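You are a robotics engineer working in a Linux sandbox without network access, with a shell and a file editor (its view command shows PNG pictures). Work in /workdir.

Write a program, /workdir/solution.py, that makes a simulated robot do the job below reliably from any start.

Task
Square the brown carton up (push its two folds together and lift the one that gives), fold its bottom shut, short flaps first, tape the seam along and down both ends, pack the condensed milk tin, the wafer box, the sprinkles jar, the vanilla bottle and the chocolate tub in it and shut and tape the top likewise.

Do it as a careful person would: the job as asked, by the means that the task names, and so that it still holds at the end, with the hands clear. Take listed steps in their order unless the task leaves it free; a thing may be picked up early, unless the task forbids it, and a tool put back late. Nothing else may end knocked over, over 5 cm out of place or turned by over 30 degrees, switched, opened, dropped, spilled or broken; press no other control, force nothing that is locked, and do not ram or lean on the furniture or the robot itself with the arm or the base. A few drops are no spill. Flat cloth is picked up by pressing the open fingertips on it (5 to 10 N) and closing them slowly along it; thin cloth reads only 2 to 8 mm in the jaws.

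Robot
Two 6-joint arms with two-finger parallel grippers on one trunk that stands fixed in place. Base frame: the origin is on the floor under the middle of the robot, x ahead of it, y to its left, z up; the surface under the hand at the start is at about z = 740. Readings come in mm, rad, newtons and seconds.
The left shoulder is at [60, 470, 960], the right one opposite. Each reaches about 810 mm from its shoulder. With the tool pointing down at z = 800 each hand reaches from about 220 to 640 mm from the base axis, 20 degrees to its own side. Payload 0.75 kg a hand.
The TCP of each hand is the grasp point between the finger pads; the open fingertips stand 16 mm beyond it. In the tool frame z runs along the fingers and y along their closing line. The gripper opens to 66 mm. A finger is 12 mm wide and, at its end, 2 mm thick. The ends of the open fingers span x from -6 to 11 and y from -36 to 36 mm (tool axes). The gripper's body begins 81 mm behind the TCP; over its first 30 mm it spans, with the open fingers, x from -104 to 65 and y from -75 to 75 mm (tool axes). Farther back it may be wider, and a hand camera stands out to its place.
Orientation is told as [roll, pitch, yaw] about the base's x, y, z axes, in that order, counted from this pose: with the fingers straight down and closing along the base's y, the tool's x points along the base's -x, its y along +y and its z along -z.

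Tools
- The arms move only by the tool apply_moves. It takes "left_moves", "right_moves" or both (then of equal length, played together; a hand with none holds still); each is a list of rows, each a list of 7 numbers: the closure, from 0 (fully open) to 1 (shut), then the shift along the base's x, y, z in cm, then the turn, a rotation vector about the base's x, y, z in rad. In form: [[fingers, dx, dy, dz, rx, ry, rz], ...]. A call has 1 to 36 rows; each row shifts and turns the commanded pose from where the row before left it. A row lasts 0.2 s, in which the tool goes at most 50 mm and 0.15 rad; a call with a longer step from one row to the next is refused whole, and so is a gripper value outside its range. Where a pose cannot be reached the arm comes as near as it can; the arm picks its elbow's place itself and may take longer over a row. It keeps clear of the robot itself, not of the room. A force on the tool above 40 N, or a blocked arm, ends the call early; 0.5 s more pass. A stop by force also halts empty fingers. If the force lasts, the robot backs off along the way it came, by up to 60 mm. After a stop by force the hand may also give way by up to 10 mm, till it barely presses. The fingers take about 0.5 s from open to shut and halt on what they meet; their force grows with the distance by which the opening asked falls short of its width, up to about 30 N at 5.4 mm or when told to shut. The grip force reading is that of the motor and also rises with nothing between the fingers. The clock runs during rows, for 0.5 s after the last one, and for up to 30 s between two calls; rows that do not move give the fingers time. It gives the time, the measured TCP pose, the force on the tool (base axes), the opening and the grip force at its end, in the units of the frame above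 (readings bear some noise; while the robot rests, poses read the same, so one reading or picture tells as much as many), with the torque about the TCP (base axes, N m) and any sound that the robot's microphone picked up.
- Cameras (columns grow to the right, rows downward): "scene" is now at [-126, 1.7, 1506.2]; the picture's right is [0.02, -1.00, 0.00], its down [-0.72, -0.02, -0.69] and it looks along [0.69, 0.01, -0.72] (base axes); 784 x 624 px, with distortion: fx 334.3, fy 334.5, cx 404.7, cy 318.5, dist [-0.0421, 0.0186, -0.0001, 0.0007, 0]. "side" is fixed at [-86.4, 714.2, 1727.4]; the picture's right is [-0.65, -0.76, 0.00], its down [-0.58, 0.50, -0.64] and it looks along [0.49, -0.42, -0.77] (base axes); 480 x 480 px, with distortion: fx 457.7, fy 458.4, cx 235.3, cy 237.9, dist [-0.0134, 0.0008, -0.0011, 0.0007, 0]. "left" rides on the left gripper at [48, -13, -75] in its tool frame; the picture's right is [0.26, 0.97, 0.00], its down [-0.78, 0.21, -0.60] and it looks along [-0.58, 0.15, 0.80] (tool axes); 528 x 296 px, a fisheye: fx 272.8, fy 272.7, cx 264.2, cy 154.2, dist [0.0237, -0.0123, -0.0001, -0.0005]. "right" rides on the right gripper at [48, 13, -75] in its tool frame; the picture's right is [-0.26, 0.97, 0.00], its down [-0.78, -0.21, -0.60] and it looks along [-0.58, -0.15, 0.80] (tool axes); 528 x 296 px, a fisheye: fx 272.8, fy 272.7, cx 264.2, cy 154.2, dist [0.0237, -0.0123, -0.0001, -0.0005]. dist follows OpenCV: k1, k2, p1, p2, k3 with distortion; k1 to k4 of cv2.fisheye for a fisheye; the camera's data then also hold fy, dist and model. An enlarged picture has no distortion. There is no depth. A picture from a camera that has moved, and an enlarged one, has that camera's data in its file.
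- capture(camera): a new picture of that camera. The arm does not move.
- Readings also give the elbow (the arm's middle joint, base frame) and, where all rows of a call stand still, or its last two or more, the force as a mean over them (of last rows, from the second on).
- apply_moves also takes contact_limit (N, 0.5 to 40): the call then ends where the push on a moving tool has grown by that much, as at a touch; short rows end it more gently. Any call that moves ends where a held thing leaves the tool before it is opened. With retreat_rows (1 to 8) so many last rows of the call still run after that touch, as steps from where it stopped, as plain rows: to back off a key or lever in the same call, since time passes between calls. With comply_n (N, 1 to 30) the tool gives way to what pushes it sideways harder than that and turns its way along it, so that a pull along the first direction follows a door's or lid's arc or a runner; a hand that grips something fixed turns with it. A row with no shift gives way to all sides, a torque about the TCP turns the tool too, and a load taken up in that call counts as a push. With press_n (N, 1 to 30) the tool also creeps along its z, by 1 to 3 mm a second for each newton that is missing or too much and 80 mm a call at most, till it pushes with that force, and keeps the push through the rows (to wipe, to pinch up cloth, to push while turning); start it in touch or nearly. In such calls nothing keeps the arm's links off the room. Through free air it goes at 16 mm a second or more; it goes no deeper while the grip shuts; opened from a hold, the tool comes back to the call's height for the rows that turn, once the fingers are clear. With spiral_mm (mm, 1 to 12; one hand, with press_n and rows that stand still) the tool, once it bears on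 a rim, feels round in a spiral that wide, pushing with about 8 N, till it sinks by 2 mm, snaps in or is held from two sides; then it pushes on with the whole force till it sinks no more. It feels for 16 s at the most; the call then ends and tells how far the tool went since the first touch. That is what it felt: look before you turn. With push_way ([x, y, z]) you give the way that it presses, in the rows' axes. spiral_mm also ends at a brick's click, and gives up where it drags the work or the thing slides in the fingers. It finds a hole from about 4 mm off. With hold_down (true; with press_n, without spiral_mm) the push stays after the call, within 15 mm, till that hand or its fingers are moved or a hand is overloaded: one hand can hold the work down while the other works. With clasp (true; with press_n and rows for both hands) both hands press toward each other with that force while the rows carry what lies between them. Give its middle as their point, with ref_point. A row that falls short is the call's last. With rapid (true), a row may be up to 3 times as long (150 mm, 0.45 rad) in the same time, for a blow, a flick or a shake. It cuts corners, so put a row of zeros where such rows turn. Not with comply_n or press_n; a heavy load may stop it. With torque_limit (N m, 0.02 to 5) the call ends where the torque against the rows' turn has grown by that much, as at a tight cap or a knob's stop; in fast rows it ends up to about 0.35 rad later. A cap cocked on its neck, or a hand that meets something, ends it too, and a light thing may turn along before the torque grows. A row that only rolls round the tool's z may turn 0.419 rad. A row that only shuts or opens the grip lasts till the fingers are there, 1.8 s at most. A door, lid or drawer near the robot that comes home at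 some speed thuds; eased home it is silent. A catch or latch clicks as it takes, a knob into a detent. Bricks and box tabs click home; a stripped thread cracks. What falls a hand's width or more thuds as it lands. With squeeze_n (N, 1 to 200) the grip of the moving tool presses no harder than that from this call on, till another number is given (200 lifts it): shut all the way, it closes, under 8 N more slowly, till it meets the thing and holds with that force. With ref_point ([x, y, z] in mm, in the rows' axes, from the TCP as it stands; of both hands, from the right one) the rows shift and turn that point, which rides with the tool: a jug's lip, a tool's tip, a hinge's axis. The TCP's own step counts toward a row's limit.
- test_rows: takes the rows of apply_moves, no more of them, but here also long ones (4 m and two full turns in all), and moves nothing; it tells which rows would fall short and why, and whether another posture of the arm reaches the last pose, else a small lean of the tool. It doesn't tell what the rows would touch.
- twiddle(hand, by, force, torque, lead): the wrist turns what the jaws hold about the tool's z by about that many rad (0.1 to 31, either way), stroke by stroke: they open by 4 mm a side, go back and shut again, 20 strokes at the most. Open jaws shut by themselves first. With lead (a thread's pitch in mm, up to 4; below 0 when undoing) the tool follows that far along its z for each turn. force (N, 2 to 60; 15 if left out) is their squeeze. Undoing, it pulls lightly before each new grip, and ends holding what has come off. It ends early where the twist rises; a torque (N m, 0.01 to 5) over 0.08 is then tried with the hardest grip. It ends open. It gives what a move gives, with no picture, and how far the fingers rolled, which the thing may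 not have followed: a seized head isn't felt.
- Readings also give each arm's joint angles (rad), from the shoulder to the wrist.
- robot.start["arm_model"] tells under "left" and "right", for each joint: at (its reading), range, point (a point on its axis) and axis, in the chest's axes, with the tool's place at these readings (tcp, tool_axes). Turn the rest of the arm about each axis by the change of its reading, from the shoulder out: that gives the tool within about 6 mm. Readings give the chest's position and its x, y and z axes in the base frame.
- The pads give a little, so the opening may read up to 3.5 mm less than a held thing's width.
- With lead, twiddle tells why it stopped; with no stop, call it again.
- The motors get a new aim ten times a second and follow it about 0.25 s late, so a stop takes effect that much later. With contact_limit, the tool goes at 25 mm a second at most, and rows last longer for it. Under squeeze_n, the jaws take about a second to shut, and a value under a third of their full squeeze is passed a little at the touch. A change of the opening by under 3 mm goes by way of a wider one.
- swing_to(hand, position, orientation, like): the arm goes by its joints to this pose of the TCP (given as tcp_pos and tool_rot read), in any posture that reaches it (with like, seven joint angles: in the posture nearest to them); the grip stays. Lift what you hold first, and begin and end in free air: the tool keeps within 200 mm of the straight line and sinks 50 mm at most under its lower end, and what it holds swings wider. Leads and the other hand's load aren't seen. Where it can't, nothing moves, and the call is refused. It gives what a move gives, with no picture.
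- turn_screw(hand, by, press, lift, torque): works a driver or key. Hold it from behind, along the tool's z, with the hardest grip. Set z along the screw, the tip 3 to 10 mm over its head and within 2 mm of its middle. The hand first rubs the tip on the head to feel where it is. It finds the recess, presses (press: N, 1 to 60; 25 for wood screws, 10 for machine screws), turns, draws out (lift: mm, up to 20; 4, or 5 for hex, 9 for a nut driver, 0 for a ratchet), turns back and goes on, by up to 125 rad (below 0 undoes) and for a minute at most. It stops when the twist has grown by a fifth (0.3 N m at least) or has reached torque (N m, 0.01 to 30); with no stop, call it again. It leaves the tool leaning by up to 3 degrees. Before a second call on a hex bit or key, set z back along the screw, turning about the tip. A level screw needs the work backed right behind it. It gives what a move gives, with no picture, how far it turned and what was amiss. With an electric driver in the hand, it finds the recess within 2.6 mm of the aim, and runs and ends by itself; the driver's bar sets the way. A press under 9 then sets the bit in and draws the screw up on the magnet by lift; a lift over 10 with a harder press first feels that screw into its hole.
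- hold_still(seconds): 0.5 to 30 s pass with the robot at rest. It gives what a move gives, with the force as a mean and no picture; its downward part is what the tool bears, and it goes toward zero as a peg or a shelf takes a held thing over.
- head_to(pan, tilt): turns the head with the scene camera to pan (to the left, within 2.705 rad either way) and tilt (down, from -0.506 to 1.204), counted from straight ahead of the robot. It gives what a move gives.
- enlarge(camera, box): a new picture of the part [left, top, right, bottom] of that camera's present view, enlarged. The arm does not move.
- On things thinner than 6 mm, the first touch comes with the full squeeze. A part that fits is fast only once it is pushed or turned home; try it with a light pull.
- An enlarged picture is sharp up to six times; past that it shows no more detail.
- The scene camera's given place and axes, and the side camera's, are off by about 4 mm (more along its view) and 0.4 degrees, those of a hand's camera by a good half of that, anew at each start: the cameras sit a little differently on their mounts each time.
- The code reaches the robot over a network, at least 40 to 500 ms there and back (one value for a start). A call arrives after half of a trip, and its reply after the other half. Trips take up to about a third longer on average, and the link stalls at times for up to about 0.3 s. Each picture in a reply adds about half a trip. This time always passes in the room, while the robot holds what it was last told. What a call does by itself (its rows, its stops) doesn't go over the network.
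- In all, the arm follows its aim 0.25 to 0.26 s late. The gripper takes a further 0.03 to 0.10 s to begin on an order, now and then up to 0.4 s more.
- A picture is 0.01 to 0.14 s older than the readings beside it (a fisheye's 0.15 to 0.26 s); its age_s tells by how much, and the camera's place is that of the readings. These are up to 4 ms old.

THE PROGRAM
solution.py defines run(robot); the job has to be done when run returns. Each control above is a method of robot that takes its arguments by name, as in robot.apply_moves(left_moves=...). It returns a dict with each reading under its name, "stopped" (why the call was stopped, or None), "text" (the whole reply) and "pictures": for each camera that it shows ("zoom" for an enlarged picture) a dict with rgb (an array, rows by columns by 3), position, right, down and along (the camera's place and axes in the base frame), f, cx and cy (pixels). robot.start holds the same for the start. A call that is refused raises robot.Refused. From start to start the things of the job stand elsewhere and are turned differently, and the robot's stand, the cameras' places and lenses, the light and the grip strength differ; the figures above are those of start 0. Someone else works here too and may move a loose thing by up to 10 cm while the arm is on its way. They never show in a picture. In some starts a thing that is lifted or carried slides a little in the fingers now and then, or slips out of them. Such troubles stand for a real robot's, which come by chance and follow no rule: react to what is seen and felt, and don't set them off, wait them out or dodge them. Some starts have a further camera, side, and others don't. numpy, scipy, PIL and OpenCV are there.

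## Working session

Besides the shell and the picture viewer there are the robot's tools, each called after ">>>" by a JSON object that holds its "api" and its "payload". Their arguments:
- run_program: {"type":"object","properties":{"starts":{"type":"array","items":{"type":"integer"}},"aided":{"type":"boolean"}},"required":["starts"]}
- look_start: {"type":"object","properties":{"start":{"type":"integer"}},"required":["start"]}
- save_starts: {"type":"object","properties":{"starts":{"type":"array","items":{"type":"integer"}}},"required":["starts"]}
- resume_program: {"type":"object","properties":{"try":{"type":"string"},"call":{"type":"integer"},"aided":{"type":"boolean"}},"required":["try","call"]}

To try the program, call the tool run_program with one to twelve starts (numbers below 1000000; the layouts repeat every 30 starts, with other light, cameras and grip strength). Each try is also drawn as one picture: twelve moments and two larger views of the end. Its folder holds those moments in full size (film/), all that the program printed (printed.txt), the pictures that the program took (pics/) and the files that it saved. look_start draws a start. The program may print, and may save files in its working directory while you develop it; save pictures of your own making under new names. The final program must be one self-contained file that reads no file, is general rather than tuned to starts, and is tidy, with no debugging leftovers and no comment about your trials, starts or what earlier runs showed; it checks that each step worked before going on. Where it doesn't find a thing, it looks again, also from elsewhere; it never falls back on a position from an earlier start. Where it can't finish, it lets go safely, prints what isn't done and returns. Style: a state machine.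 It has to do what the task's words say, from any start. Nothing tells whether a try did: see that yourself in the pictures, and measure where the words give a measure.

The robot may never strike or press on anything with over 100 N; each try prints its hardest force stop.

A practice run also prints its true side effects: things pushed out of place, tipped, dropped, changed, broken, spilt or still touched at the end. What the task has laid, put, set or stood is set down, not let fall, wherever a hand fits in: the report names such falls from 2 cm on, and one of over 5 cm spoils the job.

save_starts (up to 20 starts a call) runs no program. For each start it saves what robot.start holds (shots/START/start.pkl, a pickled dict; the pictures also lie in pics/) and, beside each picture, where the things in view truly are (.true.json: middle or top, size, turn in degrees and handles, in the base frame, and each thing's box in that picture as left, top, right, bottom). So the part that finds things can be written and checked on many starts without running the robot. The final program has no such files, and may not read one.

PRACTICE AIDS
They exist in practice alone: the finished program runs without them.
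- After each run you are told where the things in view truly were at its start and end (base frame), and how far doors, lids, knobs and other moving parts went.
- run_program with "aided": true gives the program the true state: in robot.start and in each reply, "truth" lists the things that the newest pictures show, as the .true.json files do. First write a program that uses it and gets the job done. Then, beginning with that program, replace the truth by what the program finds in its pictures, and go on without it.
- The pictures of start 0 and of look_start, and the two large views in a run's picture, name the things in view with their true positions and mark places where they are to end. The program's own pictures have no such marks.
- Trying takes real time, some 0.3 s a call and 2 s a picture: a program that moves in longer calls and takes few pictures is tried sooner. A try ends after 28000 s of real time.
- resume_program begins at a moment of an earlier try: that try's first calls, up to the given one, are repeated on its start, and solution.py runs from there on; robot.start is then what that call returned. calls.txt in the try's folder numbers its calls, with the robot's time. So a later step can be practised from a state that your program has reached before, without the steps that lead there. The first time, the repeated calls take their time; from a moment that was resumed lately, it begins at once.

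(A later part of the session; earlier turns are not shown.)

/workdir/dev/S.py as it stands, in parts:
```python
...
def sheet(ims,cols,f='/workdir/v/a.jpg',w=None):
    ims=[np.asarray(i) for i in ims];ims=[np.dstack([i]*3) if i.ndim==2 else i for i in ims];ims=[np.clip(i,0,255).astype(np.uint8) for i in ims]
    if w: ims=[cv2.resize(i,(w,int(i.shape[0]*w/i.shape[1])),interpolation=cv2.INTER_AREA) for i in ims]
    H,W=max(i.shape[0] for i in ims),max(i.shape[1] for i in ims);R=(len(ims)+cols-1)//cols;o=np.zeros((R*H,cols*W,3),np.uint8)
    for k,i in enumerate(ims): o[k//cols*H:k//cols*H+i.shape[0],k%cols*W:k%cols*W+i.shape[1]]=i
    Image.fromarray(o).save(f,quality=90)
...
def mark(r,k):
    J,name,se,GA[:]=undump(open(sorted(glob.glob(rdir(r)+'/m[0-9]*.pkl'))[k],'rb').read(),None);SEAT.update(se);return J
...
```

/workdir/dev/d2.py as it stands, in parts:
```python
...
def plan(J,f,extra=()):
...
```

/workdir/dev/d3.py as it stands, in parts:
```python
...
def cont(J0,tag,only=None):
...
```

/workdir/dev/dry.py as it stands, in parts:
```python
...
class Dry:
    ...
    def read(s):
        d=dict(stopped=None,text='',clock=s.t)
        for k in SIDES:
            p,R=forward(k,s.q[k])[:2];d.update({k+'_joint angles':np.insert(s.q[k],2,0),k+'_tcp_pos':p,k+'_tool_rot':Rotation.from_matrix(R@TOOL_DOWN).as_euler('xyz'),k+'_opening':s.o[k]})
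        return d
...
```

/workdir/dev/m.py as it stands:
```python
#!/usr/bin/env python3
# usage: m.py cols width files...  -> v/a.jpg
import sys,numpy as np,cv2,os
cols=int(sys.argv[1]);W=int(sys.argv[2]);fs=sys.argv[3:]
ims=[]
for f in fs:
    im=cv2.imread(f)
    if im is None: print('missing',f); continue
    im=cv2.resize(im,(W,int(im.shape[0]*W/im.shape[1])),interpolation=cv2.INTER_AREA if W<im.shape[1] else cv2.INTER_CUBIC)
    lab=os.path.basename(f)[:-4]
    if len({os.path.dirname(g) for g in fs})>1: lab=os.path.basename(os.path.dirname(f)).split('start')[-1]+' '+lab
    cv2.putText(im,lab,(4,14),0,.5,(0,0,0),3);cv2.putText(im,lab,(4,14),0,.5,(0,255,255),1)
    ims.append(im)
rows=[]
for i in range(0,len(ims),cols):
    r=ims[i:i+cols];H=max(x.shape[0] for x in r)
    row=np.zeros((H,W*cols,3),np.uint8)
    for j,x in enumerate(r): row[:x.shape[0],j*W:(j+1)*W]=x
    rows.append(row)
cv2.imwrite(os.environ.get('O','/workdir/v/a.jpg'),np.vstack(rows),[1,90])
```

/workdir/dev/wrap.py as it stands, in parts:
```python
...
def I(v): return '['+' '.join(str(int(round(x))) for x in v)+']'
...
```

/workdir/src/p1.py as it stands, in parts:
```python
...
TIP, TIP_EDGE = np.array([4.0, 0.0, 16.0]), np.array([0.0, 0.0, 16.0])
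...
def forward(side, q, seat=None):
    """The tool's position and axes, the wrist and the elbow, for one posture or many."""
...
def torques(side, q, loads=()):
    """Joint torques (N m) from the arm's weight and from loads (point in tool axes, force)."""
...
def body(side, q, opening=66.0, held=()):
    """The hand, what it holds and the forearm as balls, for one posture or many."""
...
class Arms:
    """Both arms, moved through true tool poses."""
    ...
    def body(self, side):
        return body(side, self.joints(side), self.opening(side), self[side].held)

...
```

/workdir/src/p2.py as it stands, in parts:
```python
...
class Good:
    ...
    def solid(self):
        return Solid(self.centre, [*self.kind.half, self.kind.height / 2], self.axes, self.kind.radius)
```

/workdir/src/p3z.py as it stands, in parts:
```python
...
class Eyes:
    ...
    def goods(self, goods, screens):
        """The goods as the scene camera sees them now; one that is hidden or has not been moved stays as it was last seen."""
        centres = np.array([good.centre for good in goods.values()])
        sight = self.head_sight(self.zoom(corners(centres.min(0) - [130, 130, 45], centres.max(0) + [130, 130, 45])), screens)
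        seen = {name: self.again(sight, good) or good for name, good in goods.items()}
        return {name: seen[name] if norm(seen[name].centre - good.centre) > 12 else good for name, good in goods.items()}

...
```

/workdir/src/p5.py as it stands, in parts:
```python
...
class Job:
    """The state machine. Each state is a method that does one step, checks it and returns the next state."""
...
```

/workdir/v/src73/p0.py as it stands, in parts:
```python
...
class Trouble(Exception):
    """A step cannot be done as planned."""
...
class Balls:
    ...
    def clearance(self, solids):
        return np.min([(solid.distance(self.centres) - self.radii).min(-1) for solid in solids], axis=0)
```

```bash
cd /workdir && cat src/p1.py
```

```text
# ---------------------------------------------------------------- the arms

SHOULDER = {'left': np.array([60.0, 470.0, 960.0]), 'right': np.array([60.0, -470.0, 960.0])}
MIRROR = {'left': np.array([-1, 1, 1, -1, 1, -1.0]), 'right': np.ones(6)}
UPPER, FORE, HAND, CRANK = np.hypot(300, 60), 300.0, 200.0, np.arctan2(60, 300)
LOW = np.array([-3.054, -1.815, CRANK + 0.1, -3.054, -1.832, -3.054])
HIGH = np.array([3.054, 1.221, 3.106, 3.054, 2.199, 3.054])

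# How each shoulder sits on the trunk, as a shift and a tilt: as the robot takes it, and as the calibration finds it.
NOMINAL = np.zeros(3), np.eye(3)
SEAT = dict.fromkeys(SIDES, NOMINAL)

# How far each joint trails its command: by give (rad per N m) and by friction (rad, and rad per N m).
GIVE = np.array([0.0, 3.0, 1.7, 10.0, 6.0, 14.0]) * 1e-3
DRAG = np.array([3.0, 7.5, 7.0, 4.0, 5.0, 4.5]) * 1e-3
DRAG_BY_LOAD = np.array([0.0, 1.75, 0.7, 0.0, 0.0, 0.0]) * 1e-3

# The greatest torque (N m) that a shoulder lifts.
SHOULDER_TORQUE = 11.95

# The hand as balls (x, y, z, radius) in tool axes; a finger's y counts from its pad.
TIP, TIP_EDGE = np.array([4.0, 0.0, 16.0]), np.array([0.0, 0.0, 16.0])
PALM = np.array([[x, y, -88, 21] for x in (-16, 15) for y in (-58, -29, 0, 29, 58)]
                + [[-90, 0, -116, 30], [-52, 0, -112, 20], [0, 0, -135, 38], [0, 0, -190, 35]], float)
FINGER = np.array([[-11, 15, -48, 14], [16, 15, -48, 14], [-5, 10, -24, 9], [13, 10, -24, 9],
                   [0, 5, -6, 6], [10, 5, -6, 6], [2, 2, 8, 4], [8, 2, 8, 4], [5, 1, 14, 2]], float)
LENS = {'left': np.array([55.0, -14, -84, 14]), 'right': np.array([55.0, 14, -84, 14])}
TRUNK = [Solid([-115, 0, 640], [300, 700, 200])] + [Solid(SHOULDER[s] - 40 * Z, [0, 0, 90], radius=85) for s in SIDES]


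def forward(side, q, seat=None):
    """The tool's position and axes, the wrist and the elbow, for one posture or many."""
    q = np.moveaxis(np.degrees(q) * MIRROR[side], -1, 0)
    shift, tilt = seat or SEAT[side]
    R = tilt @ turn(Z, q[0]) @ turn(Y, q[1])
    elbow = SHOULDER[side] + shift + R @ [60, 0, 300]
    R = R @ turn(Y, q[2])
    wrist = elbow + FORE * R[..., 2]
    R = R @ turn(Z, q[3]) @ turn(Y, q[4]) @ turn(Z, q[5])
    return wrist + HAND * R[..., 2], R, wrist, elbow


def margin(q):
    return np.minimum(q - LOW, HIGH - q).min(-1)


def postures(side, p, R):
    """The elbow-up joint angles that put the tool in a pose."""
    shift, seat = SEAT[side]
    w, R = (p - HAND * R[:, 2] - SHOULDER[side] - shift) @ seat, seat.T @ R
    if norm(w) > UPPER + FORE - 1:
        return []
    bend = np.arccos((w @ w - UPPER ** 2 - FORE ** 2) / (2 * UPPER * FORE))
    tilt = np.arctan2(np.hypot(w[0], w[1]), w[2]) - np.arctan2(FORE * np.sin(bend), UPPER + FORE * np.cos(bend))
    arm = [np.arctan2(w[1], w[0]), tilt - CRANK, bend + CRANK]
    M = (turn(Z, bearing(w)) @ turn(Y, np.degrees(tilt + bend))).T @ R
    found = [np.array(arm + [np.arctan2(s * M[1, 2], s * M[0, 2]), s * np.arccos(np.clip(M[2, 2], -1, 1)),
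                             np.arctan2(s * M[2, 1], -s * M[2, 0])]) * MIRROR[side] for s in (1, -1)]
    return [q for q in found if margin(q) > 0]


def posture(side, p, R, near):
    return min(postures(side, p, R), key=lambda q: np.abs(q - near).sum(), default=None)


def torques(side, q, loads=()):
    """Joint torques (N m) from the arm's weight and from loads (point in tool axes, force)."""
    m = MIRROR[side]
    p, R, wrist, elbow = forward(side, q)
    shoulder, pitch, fore = SHOULDER[side], turn(Z, np.degrees(q[0] * m[0])) @ Y, unit(wrist - elbow)
    axes = np.array([Z, pitch, pitch, fore, turn(fore, np.degrees(q[3] * m[3])) @ pitch, R[:, 2]]) * m[:, None]
    points = np.array([shoulder, shoulder, elbow, wrist, wrist, wrist])
    forces = [(wrist + R @ [-10, 0, 90], -8.8 * Z, 6), ((wrist + elbow) / 2, -8.8 * Z, 3), (0.3 * shoulder + 0.7 * elbow, -7.8 * Z, 2)]
    tau = np.zeros(6)
    for point, force, n in forces + [(p + R @ point, force, 6) for point, force in loads]:
        tau[:n] += (np.cross(point - points[:n], force) * axes[:n]).sum(1) / 1000
    return tau


def hand_balls(side, opening):
    fingers = FINGER + [0, opening / 2, 0, 0]
    return np.vstack([PALM, LENS[side], fingers, fingers * [1, -1, 1, 1]])


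def body(side, q, opening=66.0, held=()):
    """The hand, what it holds and the forearm as balls, for one posture or many."""
    p, R, wrist, elbow = forward(side, q)
    local = np.vstack([hand_balls(side, opening), *held])
    hand = p[..., None, :] + local[:, :3] @ np.swapaxes(R, -1, -2)
    fore = wrist[..., None, :] + np.linspace(0.15, 1, 7)[:, None] * (elbow - wrist)[..., None, :]
    return Balls(np.concatenate([hand, fore], -2), np.r_[local[:, 3], [35] * 7])


def trace(side, poses, q):
    """The postures along a stroke that begins in posture q; None if the arm cannot follow it."""
    path = [q]
    for a, b in zip(poses, poses[1:]):
        n = count(a, b, 40, 14)
        for k in range(1, n + 1):
            q = posture(side, *blend(a, b, k / n), path[-1])
            if q is None or np.abs(q - path[-1]).max() > 1.0:
                return None
            path.append(q)


def ease(side, poses, solids=(), opening=66.0):
    """The room in mm (a radian of joint travel counts as 100) that the best postures leave along a stroke, and those postures."""
    best = -np.inf, None
    for q in postures(side, *poses[0][:2]):
        path = trace(side, poses, q)
        if path is not None:
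            room = min(100 * margin(path).min(), 100 * (np.abs(path[:, 4]).min() - 0.12),
                       body(side, path, opening).clearance(TRUNK + list(solids)).min())
            if room > best[0]:
                best = room, path
            if room > 10:
                break
    return best


def easiest(side, strokes):
    """The first of some strokes that leaves an arm room enough, or else the one that leaves the most."""
    return max(strokes, key=lambda stroke: min(ease(side, stroke)[0], 10))


def glide(a, b, n):
    """n postures from a to b. The forearm and the hand roll only while the wrist is bent."""
    path = np.linspace(a, b, n)
    pace = np.clip((np.abs(path[1:, 4] + path[:-1, 4]) / 2 - 0.15) / 0.35, 0.01, 1)
    path[1:, 3::2] = a[3::2] + np.outer(np.cumsum(pace) / pace.sum(), (b - a)[3::2])
    return path


def placed(point, R, spot=TIP):
    """The tool pose that brings a spot of the hand to a point."""
    return point - R @ spot, R


class Arm:
    """One arm: its calibration, what it bears, its goal and the command that leads there."""

    def __init__(self, side):
        self.side, SEAT[side] = side, NOMINAL
        self.offset = np.zeros(6)
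        self.way = np.zeros(6)
        self.loads, self.held = [], []
        self.grip = 0.0
        self.q = self.command = None

    def calibrate(self, offset, seat):
        self.q, self.offset, SEAT[self.side] = self.q + offset - self.offset, offset, seat

    def steer(self, q):
        """The pose to command so that the soft joints come to stand at the true angles q."""
        self.way = np.clip(self.way + (q - self.q) / 0.004, -1, 1)
        tau = torques(self.side, q, self.loads)
        lag = GIVE * tau - self.way * (DRAG + DRAG_BY_LOAD * np.abs(tau))
        self.q = q
        return forward(self.side, q - self.offset - lag, NOMINAL)[:2]

    def row(self, p, R, grip):
        """The row that takes the command to this pose."""
        shift, spin = np.round((p - self.command[0]) / 10, 2), np.round(rotvec(R @ self.command[1].T), 3)
        self.command, self.grip = (self.command[0] + 10 * shift, rotation(spin) @ self.command[1]), grip
        return [float(grip), *shift.tolist(), *spin.tolist()]

    def press(self, force):
        """From the next move on, bear down with the fingertips."""
        self.loads = [(TIP, force * Z)] if force else []


class Arms:
    """Both arms, moved through true tool poses."""

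    def __init__(self, robot):
        self.robot = robot
        self.last = robot.start
        self.heard = ''  #D
        self.arm = {side: Arm(side) for side in SIDES}
        for side in SIDES:
            self.adopt(side)

    def __getitem__(self, side):
        return self.arm[side]

    def joints(self, side):
        return np.delete(self.last[side + '_joint angles'], 2) + self[side].offset

    def pose(self, side):
        return forward(side, self.joints(side))[:2]

    def goal(self, side):
        return forward(side, self[side].q)[:2]

    def opening(self, side):
        return self.last[side + '_opening']

    def body(self, side):
        return body(side, self.joints(side), self.opening(side), self[side].held)

    def adopt(self, side):
        """Take the measured pose for the commanded one."""
        R = Rotation.from_euler('xyz', self.last[side + '_tool_rot']).as_matrix() @ TOOL_DOWN
        self[side].command, self[side].q = (np.array(self.last[side + '_tcp_pos'], float), R), self.joints(side)

    def swing(self, side, q):
        """Go to a posture by an absolute command, which the relative rows then count from; tells whether the robot did."""
        arm, before = self[side], self[side].q
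        p, R = arm.steer(q)
        rpy = Rotation.from_matrix(R @ TOOL_DOWN).as_euler('xyz')
        try:
            self.last = self.robot.swing_to(hand=side, position=p.tolist(), orientation=rpy.tolist(),
                                            like=np.insert(q - arm.offset, 2, 0).tolist())
        except self.robot.Refused:
            print('   refused', side)  #D
            arm.q = before
            return False
        arm.command = p, R
        if self.last['stopped']:
            raise Trouble(self.last['stopped'])
        return True

    def settle(self):
        """Give both arms a known command that keeps them where they are."""
        for side in SIDES:
            self.adopt(side)
            with contextlib.suppress(Trouble):
                self.swing(side, np.clip(self[side].q, LOW + 0.05, HIGH - 0.05))

    def play(self, frames, rest=0, **options):
        """Run through frames, each a dict of (posture, closure) by side."""
        sides = list(frames[0])
        steps = [{s: (*self[s].command, self[s].grip) for s in sides}]
        for frame in frames:
            old, new = steps[-1], {s: (*self[s].steer(q), grip) for s, (q, grip) in frame.items()}
            n = max(count(old[s], new[s], 49, 8.4) for s in sides)
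            steps += [{s: (*blend(old[s], new[s], (k + 1) / n), new[s][2]) for s in sides} for k in range(n)]
        steps += [steps[-1]] * rest
        for first in range(1, len(steps), 36):
            rows = {s + '_moves': [self[s].row(*step[s]) for step in steps[first:first + 36]] for s in sides}
            self.last = self.robot.apply_moves(**rows, **options)
            lines = self.last['text'].split('\n')
            self.heard += ' '.join(line for line in lines if 'heard' in line)  #D
            why = self.last['stopped'] or next((line for line in lines if 'out of reach' in line), None)
            if why:
                print('   why', why[60:330])  #D
                raise Trouble(why)
        for s in sides:
            if np.abs(self.joints(s) - self[s].q).max() > 1:
                self[s].q = self.joints(s)

    def move(self, left=None, right=None, speed=150.0, spin=35.0, rest=0, **options):
        """Go straight through way points (position, axes[, closure]) of one hand or, in step, of both. None keeps a part as it is."""
        paths = {s: w if isinstance(w, list) else [w] for s, w in zip(SIDES, (left, right)) if w is not None}
        frames = [{s: (self[s].q, self[s].grip) for s in paths}]
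        for i in range(max(map(len, paths.values()))):
            legs = {}
            for s, path in paths.items():
                a, w = forward(s, frames[-1][s][0]), path[min(i, len(path) - 1)]
                b = a[0] if w[0] is None else np.asarray(w[0], float), a[1] if w[1] is None else w[1]
                legs[s] = a, b, w[2] if len(w) > 2 else frames[-1][s][1]
            n = max(count(a, b, 0.2 * speed, 0.2 * spin) for a, b, _ in legs.values())
            for k in range(1, n + 1):
                frames.append({s: (posture(s, *blend(a, b, k / n), frames[-1][s][0]), grip) for s, (a, b, grip) in legs.items()})
                for s in paths:
                    if frames[-1][s][0] is None or np.abs(frames[-1][s][0] - frames[-2][s][0]).max() > 2:
                        raise Trouble(f'the {s} hand cannot reach {np.round(legs[s][1][0])}')
        self.play(frames[1:], rest, **options)

    def shift(self, left=None, right=None, **options):
        self.move(**{s: (self.goal(s)[0] + by, None) for s, by in zip(SIDES, (left, right)) if by is not None}, **options)

    def route(self, side, start, goal, solids, safe=22.0):
        """Postures between which the arm can go straight in joint space without touching anything."""
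        held, nodes = self[side].held, []
        for q in (start, goal):
            p, R = forward(side, q)[:2]
            inward = unit((SHOULDER[side] - p) * LEVEL)
            aside = 60 * Z + 45 * heading(np.arange(0, 360, 60))
            for step in (50 * Z, 130 * Z + 30 * inward, -60 * R[:, 2], 100 * Z - 100 * R[:, 2], 150 * Z + 150 * inward, *aside):
                nodes.append(posture(side, p + step, R, q))
        spread = np.random.default_rng(0).uniform(-1, 1, (80, 6)) * [0.6, 0.5, 0.5, 0.4, 0.5, 0.5] - [0, 0.4, 0, 0, 0, 0]
        nodes += [q for q in np.linspace(start, goal, 80) + spread if abs(q[4]) > 0.4]
        nodes = np.array([start, goal] + [q for q in nodes if q is not None and margin(q) > 0.06])
        centres = body(side, nodes, 66, held).centres[:, ::4]
        length = norm(centres[:, None] - centres).max(-1) + 40 * norm(nodes[:, None] - nodes) + 30
        opening = max(self.opening(side), 66 * (1 - self[side].grip))

        def room(path):
            balls = body(side, path, opening, held)
            return np.array([balls.clearance([solid]) for solid in solids]), balls.centres[:, ::4]

        def clear(path):
            have, where = room(path)
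            allowed = [at_ends[:, k, None] - 2 + 0.1 * np.maximum(norm(where - centres[k]).max(-1) - 30, 0) for k in (0, 1)]
            return (have >= np.minimum(np.minimum(*allowed), safe)).all(0)

        at_ends = room(nodes[:2])[0]
        length[:, ~clear(nodes)] = np.inf
        checked = set()
        for _ in range(400):
            before = dijkstra(length, indices=0, return_predecessors=True)[1]
            if before[1] < 0:
                break
            way = [1]
            while way[0]:
                way.insert(0, before[way[0]])
            for i, j in zip(way, way[1:]):
                if (i, j) not in checked and not clear(glide(nodes[i], nodes[j], int(length[i, j] / 15))).all():
                    length[i, j] = length[j, i] = np.inf
                    break
                checked.add((i, j))
            else:
                return nodes[way]
        if safe > 3:
            return self.route(side, start, goal, solids, safe / 3)
        raise Blocked(f'the {side} arm finds no free way')

    def travel(self, side, goal, solids, grip=None, speed=260.0):
        """Take one arm to a posture through free air; where the wrist passes through straight, it swings by its joints."""
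        arm = self[side]
        way = self.route(side, arm.q, goal, TRUNK + list(solids) + [self.body(OTHER[side])])
        track = []
        for a, b in zip(way, way[1:]):
            n = max(count(forward(side, a), forward(side, b), 0.17 * speed, 7.4), int(np.abs(b - a).max() / 0.2) + 1)
            track += list(glide(a, b, n + 1)[1:])
        grip = arm.grip if grip is None else grip
        frames = [{side: (q, max(grip, arm.grip))} for q in track[:-1]] + [{side: (goal, grip)}]
        while frames:
            bends = np.array([frame[side][0][4] for frame in frames]) * np.sign(arm.q[4])
            if bends.min() >= 0:
                return self.play(frames)
            across = np.argmax(bends < 0)
            before = max(np.flatnonzero(bends[:across] > 0.2) + 1, default=0)
            after = across + min(np.flatnonzero(np.abs(bends[across:]) > 0.2), default=len(frames) - 1 - across)
            if before:
                self.play(frames[:before])
            if not self.swing(side, frames[after][side][0]):
                self.play(frames[before:after + 1])
                if np.abs(self.joints(side) - frames[after][side][0]).max() > 0.5:
                    raise Trouble(f'the {side} wrist did not turn over')
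            frames = frames[after:]
```

```bash
cd /workdir && grep -v again runs/076_start80/log.txt | awk '$1>=654 && $1<=712' | cut -c1-190; ls runs/076_start80/*.jpg; cat dev/d2.py dev/d3.py; cat dev/S.py; python3 dev/m.py 3 520 runs/076_start80/a02*.jpg runs/076_start80/a03*.jpg runs/076_start80/a04*.jpg
```

```text
654 spread l:e[1 -2 1] o0 r:e[1 0 1] o0 C[403 -166 797] y-48 th93 f[-62 -56 -59 -62] jar[2 6 0]t0
660 pack l:e[2 -1 -5] o0 C[403 -166 798] y-48 th93 f[-70 -56 -59 -62] jar[2 6 0]t0
662 pack r:e[1 2 -2] o0 C[403 -166 797] y-47 th92 f[-70 -48 -58 -62] jar[2 6 0]t0
675 pack l:e[-2 -3 -1] o66 C[403 -166 797] y-47 th92 f[-62 -48 -59 -62] jar[2 6 0]t0
679 pack l:e[-3 -2 -1] o66 C[403 -166 797] y-47 th92 f[-62 -48 -59 -62] jar[2 6 0]t0
681 pack l:e[-3 -3 -2] o53 C[403 -166 797] y-47 th92 f[-62 -48 -59 -62] jar[2 6 0]t0
682 pack l:e[-3 -2 -3] o53 C[403 -166 797] y-47 th92 f[-62 -48 -59 -62] tin@[1 -1 0]t0 jar[2 6 0]t0
686 pack l:e[-2 -3 -5] o53 C[403 -166 797] y-47 th92 f[-62 -48 -59 -62] tin@[1 -1 -2]t0 jar[2 6 0]t0
687 pack l:e[117 45 16] o53 C[403 -166 797] y-47 th92 f[-62 -48 -59 -62] tin@[2 -1 -1]t7 jar[2 6 0]t0 bottle[-16 9 0]t0
692 recover l:e[-2 -1 -3] o53 C[403 -165 797] y-47 th92 f[-62 -48 -59 -62] tin@[2 -1 -1]t7 jar[2 6 0]t0 bottle[-16 9 0]t0
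693 recover l:e[-2 0 -3] o53 C[403 -166 797] y-47 th92 f[-62 -48 -59 -62] tin@[1 -1 -2]t1 jar[2 6 0]t0 bottle[-16 9 0]t0
694 recover l:e[-1 0 -3] o53 C[403 -166 797] y-47 th92 f[-62 -48 -59 -62] tin@[1 -1 0]t1 jar[2 6 0]t0 bottle[-16 9 0]t0
696 recover l:e[0 0 -1] o53 C[403 -166 797] y-47 th92 f[-62 -48 -59 -62] tin@[1 0 -1]t0 jar[2 6 0]t0 bottle[-16 9 0]t0
697 recover l:e[0 0 -4] o66 C[403 -166 797] y-47 th92 f[-62 -48 -59 -62] jar[2 6 0]t0 bottle[-16 9 0]t0
699 recover l:e[0 0 4] o66 C[403 -166 797] y-47 th92 f[-62 -48 -59 -62] jar[2 6 0]t0 bottle[-16 9 0]t0
710 recover l:e[-1 0 -1] o66 C[403 -166 797] y-47 th92 f[-62 -48 -58 -62] jar[2 6 0]t0 bottle[-16 9 0]t0
runs/076_start80/a00_trouble.jpg
runs/076_start80/a01_trouble.jpg
runs/076_start80/a02_trouble.jpg
runs/076_start80/a03_trouble.jpg
runs/076_start80/a04_trouble.jpg
runs/076_start80/a05_trouble.jpg
import sys
a=sys.argv[1:];sys.argv=sys.argv[:1]
exec(open('/workdir/dev/dry.py').read())
def plan(J,f,extra=()):
    k=1.0;ys,xs=np.meshgrid(np.arange(500,-600,-1),np.arange(800,150,-1));im=np.full(xs.shape+(3,),255,np.uint8)
    P=np.dstack([xs,ys,0*xs+TABLE+20.]);h=ndimage.map_coordinates(J.eyes.room.height,np.moveaxis((P-Room.LOW)/6,-1,0)[:2],order=0)
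    im[h>0]=np.clip(230-h[h>0],0,255)[:,None]
    for z in range(5,190,6):
        for s in J.carton.solids(): im[s.distance(P+(z-20)*Z)<1]=(200,150,80)
    for s in J.gun.solids(): im[s.distance(P)<0]=(0,200,0)
    for g in [*J.goods.values(),*J.packed.values()]:
        im[g.solid().distance(P)<0]=(255,0,0);cv2.putText(im,g.name.split()[-1],(int(500-g.centre[1]-15),int(800-g.centre[0])),0,.45,(0,0,0))
    for i,g in enumerate(extra): cv2.putText(im,str(i),(int(500-g.centre[1]-5),int(800-g.centre[0]+4)),0,.35,(0,0,255))
    for s in SIDES:
        for r in (500,600): cv2.circle(im,(int(500-SHOULDER[s][1]),740),r,(0,150,150))
    Image.fromarray(im).save(f)
if a:
    dry(int(a[0]),0)
    g=list(J.goods.values())[0];plan(J,f'v/p{a[0]}.png',J.free_places(g,[]))
    for g in J.goods.values(): print(g.name,g.centre,g.yaw)
import sys
a_=sys.argv[1:];sys.argv=sys.argv[:1]
exec(open('/workdir/dev/d2.py').read())
Eyes.aim=Eyes.shot=lambda *a:0;Eyes.carton=lambda s,e,*a:e.folded({k:-60 if e.flaps[k]<-30 else 0 for k in range(4)});Eyes.goods=Eyes.gun_at_hand=Eyes.gun=lambda s,g,*a:g;Eyes.at_hand=lambda s,a,g:g
def cont(J0,tag,only=None):
    global J,NAME
    J=J0;r=J.arms.robot=Dry();r.q={s:J.arms[s].q for s in SIDES};J.arms.last=r.read();J.regrips=0
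    for s in SIDES: J.arms[s].offset=np.zeros(6)
    for D in (J.goods,J.packed):
        for n,g in D.items(): D[n]=Good(n,g.centre,g.axes)
    state=J.pack;out=[];T0=time.time()
    globals()['print']=lambda *a,**k:out.append(f'{a[1][0]}-{a[2].split()[-1]}{a[3]}') if 'take' in a[0] else 0
    try:
      for _ in range(24):
        NAME=state.__name__
        if NAME in('centre','fold_short_flaps') or only in J.packed: break
        M.clear();state=state()
        w=[f'{k}{v:.0f}' for k,v in M.items() if (k in('room','goods','trunk','hands') and v<2 or k=='sing' and v<12 or k=='lim' and v<2.5)]
        if w or NAME=='fetch': out.append(NAME+'('+' '.join(w)+')')
      else: out.append('LOOP')
    except Trouble as e: out.append(f'FAIL {NAME} {e}')
    del globals()['print'];print(tag,*out,f'cpu{time.time()-T0:.0f}',flush=True)
for x in a_:
    if ':' in x: r,k=x.split(':');cont(mark(r,int(k)),x)
    else:
        rng=np.random.default_rng(int(x))
        for r in ('72_3','72_7','71_1','71_18','72_12'):
            ms=sorted(glob.glob(rdir(r)+'/m[0-9]*.pkl'));J=mark(r,rng.choice([k for k,f in enumerate(ms) if '_pack_' in f][:5]))
            g=rng.choice([g for g in J.goods.values() if g.kind.radius])
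            while 1:
                n=Good(g.name,[*(g.centre[:2]+rng.normal(0,50,2)),TABLE+g.kind.radius],turn(Z,rng.uniform(0,360))@turn(Y,90))
                if gap(n,J.around(g.name)[1:])>3 and n.centre[0]>235: break
            J.goods[g.name]=n;cont(J,f'{r} {g.name.split()[-1]}{I(n.centre[:2])}{n.yaw:.0f}',g.name)
exec(open('/workdir/dev/L.py').read())
exec(open('/workdir/dev/wrap.py').read().split('_sv=Eyes')[0])
def mv(d):
    v=View.__new__(View);v.__dict__.update(d);return v
SS=(1,2,4,8,9,13,15,18,19,21,23,29)
def load(s):
    D=pickle.load(open(f'/workdir/runs/064_start{s}/survey.pkl','rb'))
    D['native']=mv(D['native']);D['scene']=[mv(d) for d in D['scene']];D['wrist']=[(a,q,mv(d)) for a,q,d in D['wrist']];return D
def sheet(ims,cols,f='/workdir/v/a.jpg',w=None):
    ims=[np.asarray(i) for i in ims];ims=[np.dstack([i]*3) if i.ndim==2 else i for i in ims];ims=[np.clip(i,0,255).astype(np.uint8) for i in ims]
    if w: ims=[cv2.resize(i,(w,int(i.shape[0]*w/i.shape[1])),interpolation=cv2.INTER_AREA) for i in ims]
    H,W=max(i.shape[0] for i in ims),max(i.shape[1] for i in ims);R=(len(ims)+cols-1)//cols;o=np.zeros((R*H,cols*W,3),np.uint8)
    for k,i in enumerate(ims): o[k//cols*H:k//cols*H+i.shape[0],k%cols*W:k%cols*W+i.shape[1]]=i
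    Image.fromarray(o).save(f,quality=90)
def loadc(s):
    D=load(s);m,o,se,sh=pickle.load(open(f'/workdir/v/cal{s}.pkl','rb'))
    R=D['native'].axes;SEAT.update(se)
    D['scene']=[v.carried((D['native'].place,R),(D['native'].moved(m['scene']).place,D['native'].moved(m['scene']).axes)) for v in D['scene']]
    D['wrist']=[(a,q+o[a],v.moved(m[a]).carried(forward(a,q,NOMINAL),forward(a,q+o[a]))) for a,q,v in D['wrist']]
    return D
def sights(D):
    rest=[body(s,postures(s,REST[s],TOOL_DOWN)[0]) for s in SIDES]
    return [Sight(v,rest+TRUNK[:1]) for v in D['scene']],[Sight(v,[fingers(a,q,66)]) for a,q,v in D['wrist']]
def fingers(side,q,opening):
    p,R=forward(side,q)[:2];l=hand_balls(side,opening)[len(PALM)+1:];return Balls(p+l[:,:3]@R.T,l[:,3])
def dots(v,P,im=None,k=2,col=(0,255,0)):
    im=cv2.resize(v.rgb,None,fx=k,fy=k,interpolation=cv2.INTER_CUBIC) if im is None else im
    for p in (v.project(P)+.5)*k-.5: cv2.circle(im,tuple(np.clip(p,-99,9999).round().astype(int).tolist()),1,col,-1)
    return im
def cdots(S,c,im=None,k=2,col=(0,0,255)):
    e,_,b=board_edges(c);return dots(S.view,e[S.shows(e[:,0],b),0],im,k,col)

def rdir(a):
    a=str(a).split('_');return glob.glob(f'/workdir/runs/{int(a[0]):03d}_'+(f'start{a[1]}' if a[1:] else '*'))[0]
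def mark(r,k):
    J,name,se,GA[:]=undump(open(sorted(glob.glob(rdir(r)+'/m[0-9]*.pkl'))[k],'rb').read(),None);SEAT.update(se);return J
def looks(r): return [undump(open(f,'rb').read(),None) for f in sorted(glob.glob(rdir(r)+'/look*.pkl'))]
def hands(r):
    K='view screens side pose opening T state carton gun goods packed carried GA fn'.split()
    return [dict(zip(K,undump(open(f,'rb').read(),None)),f=f) for f in sorted(glob.glob(rdir(r)+'/hand*.pkl'))]
def pic(f):
    d=json.load(open(f.rsplit('.',1)[0]+'.json'));d['rgb']=np.array(Image.open(f).convert('RGB'));return View(d)
def strips(d):
    fs=sorted(glob.glob(d+'/pics/*zoom*.[pj][np]g'))[:4];SEAT.update(dict.fromkeys(SIDES,NOMINAL))
    rest=[body(s,postures(s,REST[s],TOOL_DOWN)[0]) for s in SIDES]
    return [Sight(pic(f),rest+TRUNK[:1]) for f in fs] if len(fs)==4 else None
```

View /workdir/v/a.jpg

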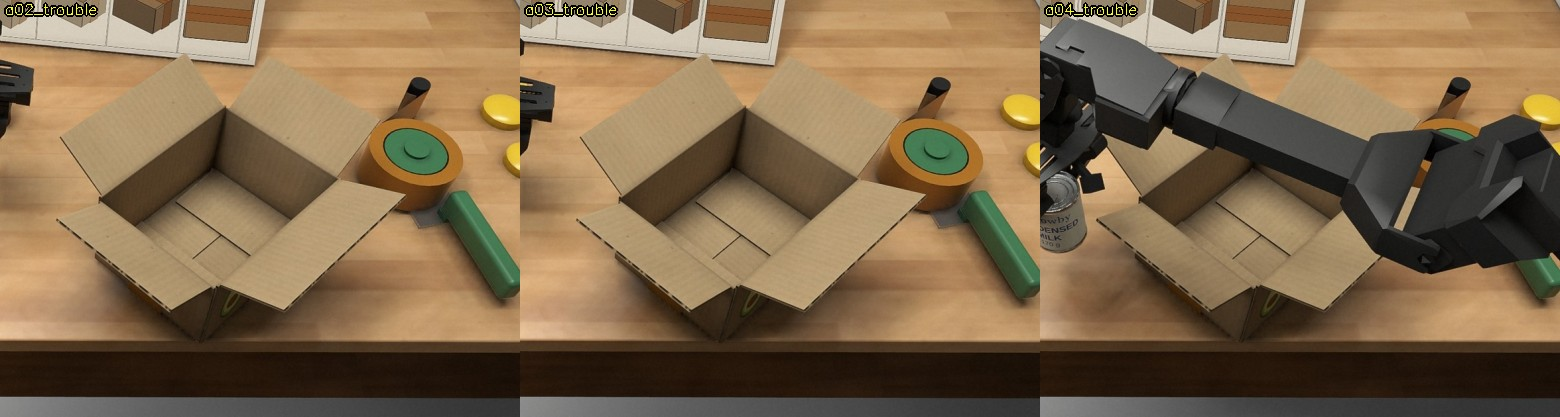

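```bash
cd /workdir && cat > /tmp/a.py <<'E'
import sys;sys.argv=sys.argv[:1]
exec(open('/workdir/dev/d2.py').read())
J=mark('76_80',35);plan(J,'v/p.png')
for g in J.goods.values(): print(g.name,g.centre,g.yaw)
fs=sorted(glob.glob('runs/076_start80/pics/*zoom*.[pj][np]g'))
sheet([Image.open('v/p.png').crop((100,0,900,650)),Image.open(fs[1]).convert('RGB')],2,w=700)
E
python3 /tmp/a.py; grep -n -E '^[0-9]+ (68[0-9])' runs/076_start80/calls.txt | cut -c1-600;  dev/pr 76 '.' 80 | tail -22 | cut -c1-150
```

```text
condensed milk tin [532. 114. 773.] 0.0
wafer box [638.6 193.3 780. ] 68.10000000000001
sprinkles jar [356.  162.  777.5] 0.0
vanilla bottle [442.3 132.  781. ] 0.0
chocolate tub [609.   87.9 767. ] 0.0
315:315 680.6 s apply_moves
316:316 682.0 s apply_moves
317:317 683.4 s hold_still
318:318 683.6 s capture
319:319 685.7 s apply_moves
320:320 687.2 s apply_moves
321:321 687.5 s enlarge
322:322 688.6 s swing_to
323:323 689.6 s swing_to
32 spread t638 C[406 -169 797] y-47 th93 f[0 0 -60 -62] jar[2 6 0]t0
33 spread t654 C[403 -166 797] y-48 th93 f[-62 -56 -59 -62] jar[2 6 0]t0
34 spread t654 C[403 -166 797] y-48 th93 f[-62 -56 -59 -62] jar[2 6 0]t0
 take left condensed milk tin 0 [-0.5 0.7] held 0.22 [ 0.6 -2.3] why ts limit at 40 N (the readings are from after the stop); the commanded pose is no
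 TROUBLE pack stopped in row 4 (left hand): the force on the tool passed its limit at 40 N (the readings are from tin@[2 -1 -1]t7 jar[2 6 0]t0 bottle[
35 pack t687 tin@[2 -1 -1]t7 jar[2 6 0]t0 bottle[-16 9 0]t0
36 recover t710 C[403 -167 797] y-48 th93 f[-65 -48 -58 -62] jar[2 6 0]t0 bottle[-16 9 0]t0
37 spread t710 C[403 -167 797] y-48 th93 f[-65 -48 -58 -62] jar[2 6 0]t0 bottle[-16 9 0]t0
 take left condensed milk tin 0 [ 1.7 -1. ] held 0.25 [-2. -1.3] why ts limit at 40 N (the readings are from after the stop); the commanded pose is no
 TROUBLE pack stopped in row 4 (left hand): the force on the tool passed its limit at 40 N (the readings are from tin@[0 0 -3]t3 jar[2 6 0]t0
38 pack t738 tin@[0 0 -3]t3 jar[2 6 0]t0
39 recover t763 C[403 -167 797] y-48 th93 f[-65 -48 -58 -62] jar[2 6 0]t0
40 spread t763 C[403 -167 797] y-48 th93 f[-65 -48 -58 -62] jar[2 6 0]t0
 take left condensed milk tin 0 [ 3.3 -1.7] held 0.22 [ 0.3 -0.4]41 pack t798 jar[2 6 0]t0
 take right condensed milk tin 15 [-3. 0.7] held 0.21 [0. 3.] why its limit at 40 N (the readings are from after the stop); the commanded pose is now 
 TROUBLE pack stopped in row 3 (right hand): the force on the tool passed its limit at 40 N (the readings are from tin@[1 0 0]t7 jar[2 6 0]t0
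42 pack t822 tin@[1 0 0]t7 jar[2 6 0]t0
43 recover t841 C[403 -167 797] y-48 th93 f[-62 -48 -58 -62] jar[2 6 0]t0
44 spread t841 C[403 -167 797] y-48 th93 f[-62 -48 -58 -62] jar[2 6 0]t0
 take right condensed milk tin 15 [-2.6 -0.3] held 0.26 [ 1. -0.3] why its limit at 40 N (the readings are from after the stop); the commanded pose is
 TROUBLE pack stopped in row 3 (right hand): the force on the tool passed its limit at 40 N (the readings are from tin@[1 0 -1]t8 jar[2 6 0]t0
45 pack t863 tin@[1 0 -1]t8 jar[2 6 0]t0
```

View /workdir/v/a.jpg

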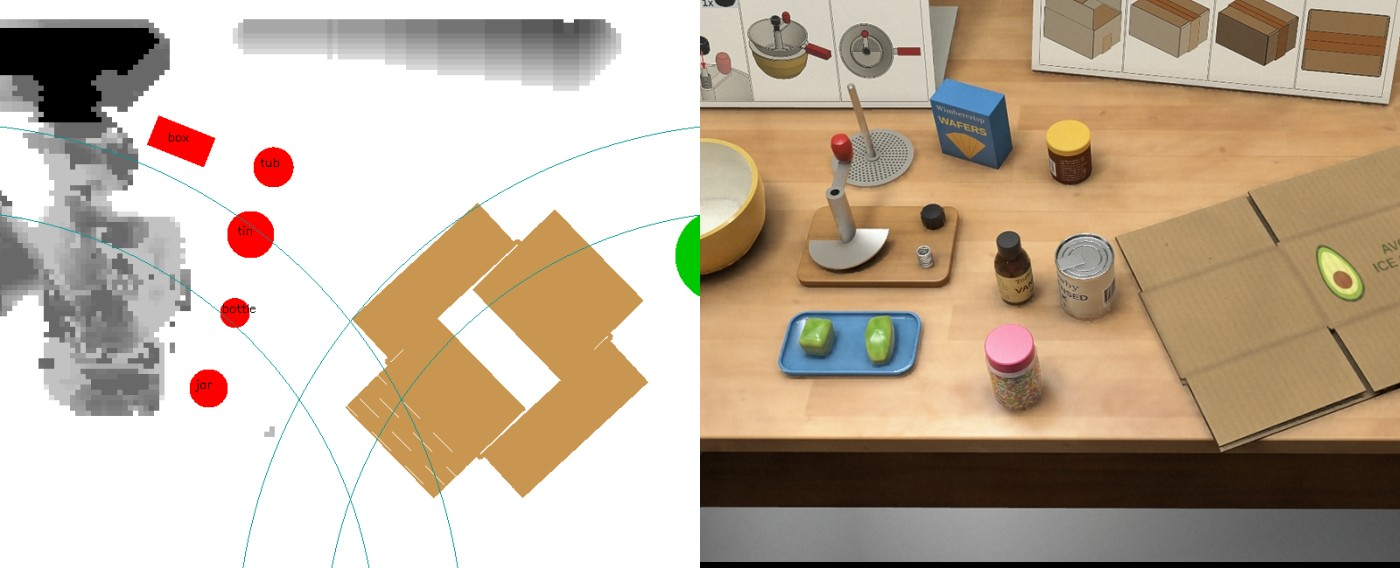

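```bash
cd /workdir && grep -v again runs/076_start80/log.txt | awk '$1>=810 && $1<=826' | cut -c1-190; cat dev/dry.py | head -50; cat > /tmp/a.py <<'E'
import sys;sys.argv=sys.argv[:1]
exec(open('/workdir/dev/d3.py').read())
import builtins
_p=Arms.play
def pl(A,frames,*a,**k):
    if J.carried:
        builtins.print('play')
        for f in frames:
            for s,(q,g) in f.items():
                p,R=forward(s,q)[:2];builtins.print('  ',s,I(p),I(np.degrees(q)),np.round(torques(s,q,[(TIP,-2.2*Z)])[1],1),I([body(s,q,53,A[s].held).clearance([x.solid()]) for x in J.goods.values()]))
    _p(A,frames,*a,**k)
Arms.play=pl
for k in (35,42):
    _sd=Job.release
    def rel(*a): raise Trouble('end')
    Job.release=rel
    cont(mark('76_80',k),'x')
E
python3 /tmp/a.py
```

```text
810 pack r:e[1 0 2] o66 C[404 -166 798] y-48 th93 f[-62 -48 -59 -62] jar[2 6 0]t0
814 pack r:e[0 0 -1] o66 C[404 -166 798] y-48 th93 f[-62 -48 -59 -62] jar[2 6 0]t0
816 pack r:e[2 1 1] o53 C[404 -166 798] y-48 th93 f[-62 -48 -59 -62] jar[2 6 0]t0
817 pack r:e[2 -1 -6] o53 C[404 -166 798] y-48 th93 f[-62 -48 -59 -62] tin@[0 1 -1]t1 jar[2 6 0]t0
821 pack r:e[0 -1 -5] o53 C[404 -166 798] y-48 th93 f[-62 -48 -59 -62] tin@[2 0 0]t1 jar[2 6 0]t0
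822 pack r:e[24 222 -76] o53 C[404 -166 798] y-48 th93 f[-62 -48 -59 -62] tin@[1 0 0]t7 jar[2 6 0]t0
826 recover r:e[1 -1 -3] o53 C[404 -166 798] y-48 th93 f[-62 -48 -59 -62] tin@[1 0 0]t7 jar[2 6 0]t0
exec(open('/workdir/dev/S.py').read())
GIVE*=0;DRAG*=0;DRAG_BY_LOAD*=0
class Dry:
    class Refused(Exception):pass
    def __init__(s):
        s.q={k:postures(k,REST[k]+50,TOOL_DOWN)[0] for k in SIDES};s.o={k:66 for k in SIDES};s.t=0;s.start=s.read()
    def read(s):
        d=dict(stopped=None,text='',clock=s.t)
        for k in SIDES:
            p,R=forward(k,s.q[k])[:2];d.update({k+'_joint angles':np.insert(s.q[k],2,0),k+'_tcp_pos':p,k+'_tool_rot':Rotation.from_matrix(R@TOOL_DOWN).as_euler('xyz'),k+'_opening':s.o[k]})
        return d
    def swing_to(s,hand,position,orientation,like): s.q[hand]=np.delete(like,2);return s.read()
M={};W={}
def play(A,frames,rest=0,**o):
    r=A.robot;r.t+=.2*(len(frames)+rest)+.8
    for f in frames:
        for k,(q,g) in f.items():
            M['jump']=min(M.get('jump',0),-np.degrees(np.abs(q-r.q[k]).max()));r.q[k]=A[k].q=q;A[k].grip=g;r.o[k]=66*(1-g)
            if g==1:
                p=forward(k,q)[0]
                for x in J.goods.values():
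                    if norm(x.centre-p)<40: A[k].w=x.kind.width
                if J.gun and norm(J.gun.at(Gun.HANDLE)-p)<9: A[k].w=22
                r.o[k]=getattr(A[k],'w',0) or 2.5*(NAME=='stand')
            else: A[k].w=0
        b={k:body(k,r.q[k],r.o[k],A[k].held) for k in SIDES}
        v=dict(hands=b['left'].clearance([b['right']]),trunk=min(x.clearance(TRUNK) for x in b.values()),lim=min(np.degrees(margin(q)) for q in r.q.values()))
        for k in f:
            w=[((Gun.WEIGHT_AT-Gun.HANDLE)@Gun.hold(52),-3.7*Z)] if A[k].held and not J.carried else [(TIP,-1*Z)] if A[k].held else A[k].loads
            v['tau'+k[0]]=10*(12-abs(torques(k,r.q[k],w)[1]))
        if J.goods and NAME not in('pack','make_room','fetch'): v['goods']=min(x.clearance([g.solid() for g in J.goods.values()]) for x in b.values())
        if J.carton: v['room']=min(x.clearance([J.eyes.room]) for x in b.values())
        if sys._getframe(1).f_code.co_name=='move': v['sing']=min(np.degrees(abs(r.q[k][4])) for k in f)
        for k in v:
            if v[k]<M.get(k,999): M[k]=v[k];W[k]=f"{sys._getframe(2).f_lineno}:{[id(x) for x in frames].index(id(f))}/{len(frames)}"
    A.last=r.read();A.heard='rip'
    if NAME=='square' and 'push' in open('/workdir/src/p5.py').readlines()[sys._getframe(2).f_lineno-1]: A.last['right_joint angles'][0]-=.06
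Arms.play=play;Eyes.in_hand=lambda *a:True;Eyes.held_gun=lambda s,a:HOLD or J.hold;HOLD=None;Eyes.tape_from_head=Eyes.tape_from_hand=lambda *a:True;Eyes.in_carton=lambda s,g:g
def dry(start,verb):
    global J,NAME
    def sv(s,shots): s.room=pickle.load(open(f'/workdir/v/room{start}.pkl','rb'));f=pickle.load(open(f'/workdir/v/f{start}.pkl','rb'));return f[0].moved(f[0].pose) if hasattr(f[0],'pose') else Carton(f[0].centre,f[0].axes,f[0].corner),f[1],{n:Good(n,g.centre,g.axes) for n,g in f[2].items()}
    Eyes.survey=sv;Eyes.aim=Eyes.shot=lambda *a:0;Eyes.carton=lambda s,e,*a:e.folded({2:90,3:90}) if NAME in('put_gun_back','hold_long_flaps') else e;Eyes.goods=Eyes.gun_at_hand=Eyes.gun=lambda s,g,*a:g;Eyes.at_hand=lambda s,a,g:g
    J=Job(Dry());state=J.survey;out=[];T0=time.time()
    globals()['print']=lambda *a,**k:out.append(f'{a[1][0]}-{a[2].split()[-1]}{a[3]}') if 'take' in a[0] else 0
    try:
      for _ in range(46):
        if not state: break
        NAME=state.__name__;M.clear();t0=time.time();state=state()
        w=[f'{k}{v:.0f}'+f'@{W.get(k)}'*verb for k,v in M.items() if (v<(12 if k!='jump' else -20) if verb else k in('room','goods','trunk','hands') and v<2 and 'gun' not in NAME or k=='sing' and v<12 or k=='lim' and v<2.5 or 'tau' in k and v<7 and NAME not in('pack','make_room'))]
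        if w or verb: out.append(NAME+(f' t{J.arms.robot.t:.0f} cpu{time.time()-t0:.0f} '*verb)+'('+' '.join(w)+')'+'\n'*verb)
play
   left [529 115 809] [37 61 37 0 81 -158] 11.9 [-56 53 99 45 29]
   left [529 115 820] [37 61 36 0 83 -158] 11.9 [-49 57 109 45 29]
play
   left [530 114 845] [37 60 33 0 87 -158] 11.9 [-24 64 131 46 31]
   left [529 115 870] [37 59 29 0 91 -158] 11.8 [1 66 133 47 43]
   left [532 105 868] [37 58 34 3 86 -154] 11.8 [-1 71 139 52 37]
   left [534 96 867] [36 56 38 6 80 -150] 11.8 [-2 77 145 59 33]
   left [536 89 867] [36 54 42 10 74 -146] 11.7 [0 82 148 66 32]
   left [539 82 868] [35 52 47 13 69 -143] 11.7 [5 87 149 72 32]
   left [541 77 870] [35 50 51 16 63 -139] 11.6 [12 89 151 79 33]
   left [544 74 873] [34 48 55 20 57 -135] 11.5 [18 91 145 80 34]
   left [508 66 870] [38 46 57 15 62 -128] 11.3 [18 119 128 60 61]
   left [475 62 870] [41 45 58 10 67 -120] 11.1 [32 144 111 40 91]
   left [443 62 872] [45 44 59 5 72 -113] 10.9 [53 168 88 29 120]
   left [414 65 877] [49 42 61 0 77 -106] 10.7 [75 189 67 29 148]
   left [393 63 846] [51 42 68 0 70 -104] 10.5 [89 202 55 37 164]
   left [369 65 817] [53 41 76 0 64 -102] 10.2 [111 208 37 50 186]
play
   left [369 65 812] [53 41 76 0 63 -102] 10.2 [111 206 34 50 186]
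play
   left [369 65 807] [53 42 76 0 62 -102] 10.2 [111 205 32 50 185]
   left [369 65 802] [53 42 76 0 62 -102] 10.3 [108 203 30 50 182]
   left [369 65 797] [53 43 76 0 61 -102] 10.3 [105 202 29 50 180]
x l-tin0 FAIL pack end cpu1
play
   right [374 68 809] [61 56 48 -4 62 17] 12.0 [-56 209 42 46 186]
   right [374 68 821] [61 55 47 -4 63 17] 12.0 [-49 215 47 46 187]
play
   right [373 68 837] [61 54 46 -4 65 17] 11.9 [-32 225 47 46 187]
   right [374 68 854] [61 53 45 -4 68 17] 11.9 [-16 229 47 46 188]
   right [374 67 871] [61 52 43 -4 70 17] 11.9 [1 230 50 48 191]
   right [374 68 888] [61 52 40 -4 73 17] 11.9 [18 232 56 52 195]
   right [374 68 904] [61 52 38 -4 76 16] 11.9 [35 234 64 60 200]
   right [374 68 921] [61 52 34 -4 79 16] 11.9 [51 238 75 70 206]
   right [374 68 938] [61 53 29 -4 84 16] 11.9 [68 243 87 82 213]
   right [374 68 955] [61 56 20 -4 89 15] 12.0 [85 248 100 95 221]
play
   right [372 57 955] [60 49 34 -2 82 8] 11.7 [85 253 107 100 223]
   right [371 47 955] [59 45 42 0 79 0] 11.4 [85 258 113 106 225]
   right [370 37 955] [58 42 47 2 76 -8] 11.2 [85 263 120 113 227]
   right [369 27 955] [57 39 52 4 75 -16] 11.0 [86 269 127 120 230]
   right [367 17 955] [55 37 55 6 74 -24] 10.8 [88 274 135 127 233]
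   right [366 7 955] [54 36 58 8 74 -33] 10.6 [90 280 143 135 237]
   right [365 -3 955] [53 34 60 10 74 -41] 10.4 [93 286 151 142 241]
   right [364 -13 955] [52 33 62 12 75 -49] 10.3 [97 293 159 150 245]
   right [362 -23 955] [51 32 64 13 75 -57] 10.1 [102 299 167 158 249]
   right [361 -33 955] [50 31 65 14 77 -65] 10.0 [107 306 175 167 253]
   right [360 -43 955] [49 31 66 15 78 -72] 9.9 [113 312 184 175 258]
   right [359 -53 955] [48 30 67 15 80 -80] 9.8 [119 319 192 184 263]
   right [357 -63 955] [48 30 68 16 81 -87] 9.7 [125 326 201 192 269]
   right [356 -73 955] [47 29 69 16 83 -95] 9.6 [132 333 210 201 274]
   right [355 -83 955] [46 29 70 15 84 -102] 9.5 [139 341 218 209 280]
   right [354 -93 955] [46 28 70 15 86 -109] 9.4 [147 347 227 218 286]
   right [352 -103 955] [45 28 71 14 87 -116] 9.2 [154 352 236 227 292]
   right [351 -113 955] [45 27 72 13 89 -123] 9.1 [162 358 245 236 298]
   right [350 -123 955] [45 27 73 12 90 -130] 9.0 [170 365 254 245 304]
   right [349 -133 955] [44 26 74 11 91 -137] 8.9 [178 373 263 254 311]
   right [347 -143 955] [44 25 76 9 91 -143] 8.8 [186 381 272 263 318]
   right [346 -153 955] [44 24 77 8 92 -150] 8.7 [194 390 281 272 325]
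   right [345 -163 955] [44 23 79 6 92 -157] 8.5 [203 401 290 281 332]
   right [344 -173 955] [44 22 80 5 92 -164] 8.4 [211 409 300 291 339]
   right [344 -173 955] [44 22 80 5 92 -164] 8.4 [211 409 300 291 339]
play
   right [344 -173 935] [44 23 83 5 89 -164] 8.4 [203 400 294 285 333]
   right [344 -173 916] [44 24 85 5 85 -164] 8.4 [196 392 284 275 327]
   right [344 -173 897] [44 26 86 5 82 -164] 8.5 [190 385 272 264 317]
   right [344 -173 878] [44 27 88 5 79 -165] 8.6 [185 378 262 254 307]
   right [344 -173 858] [44 29 89 5 76 -165] 8.6 [175 372 253 245 298]
   right [344 -173 839] [44 30 90 5 74 -165] 8.7 [163 367 245 237 291]
   right [344 -173 820] [44 32 91 5 71 -165] 8.8 [152 362 238 230 284]
play
   right [344 -173 815] [44 33 91 5 70 -165] 8.8 [149 361 236 229 283]
   right [344 -173 810] [44 33 91 5 69 -165] 8.8 [146 360 234 227 281]
   right [344 -173 805] [44 34 92 5 69 -166] 8.8 [144 360 233 226 280]
x r-tin15 FAIL pack end cpu0
```

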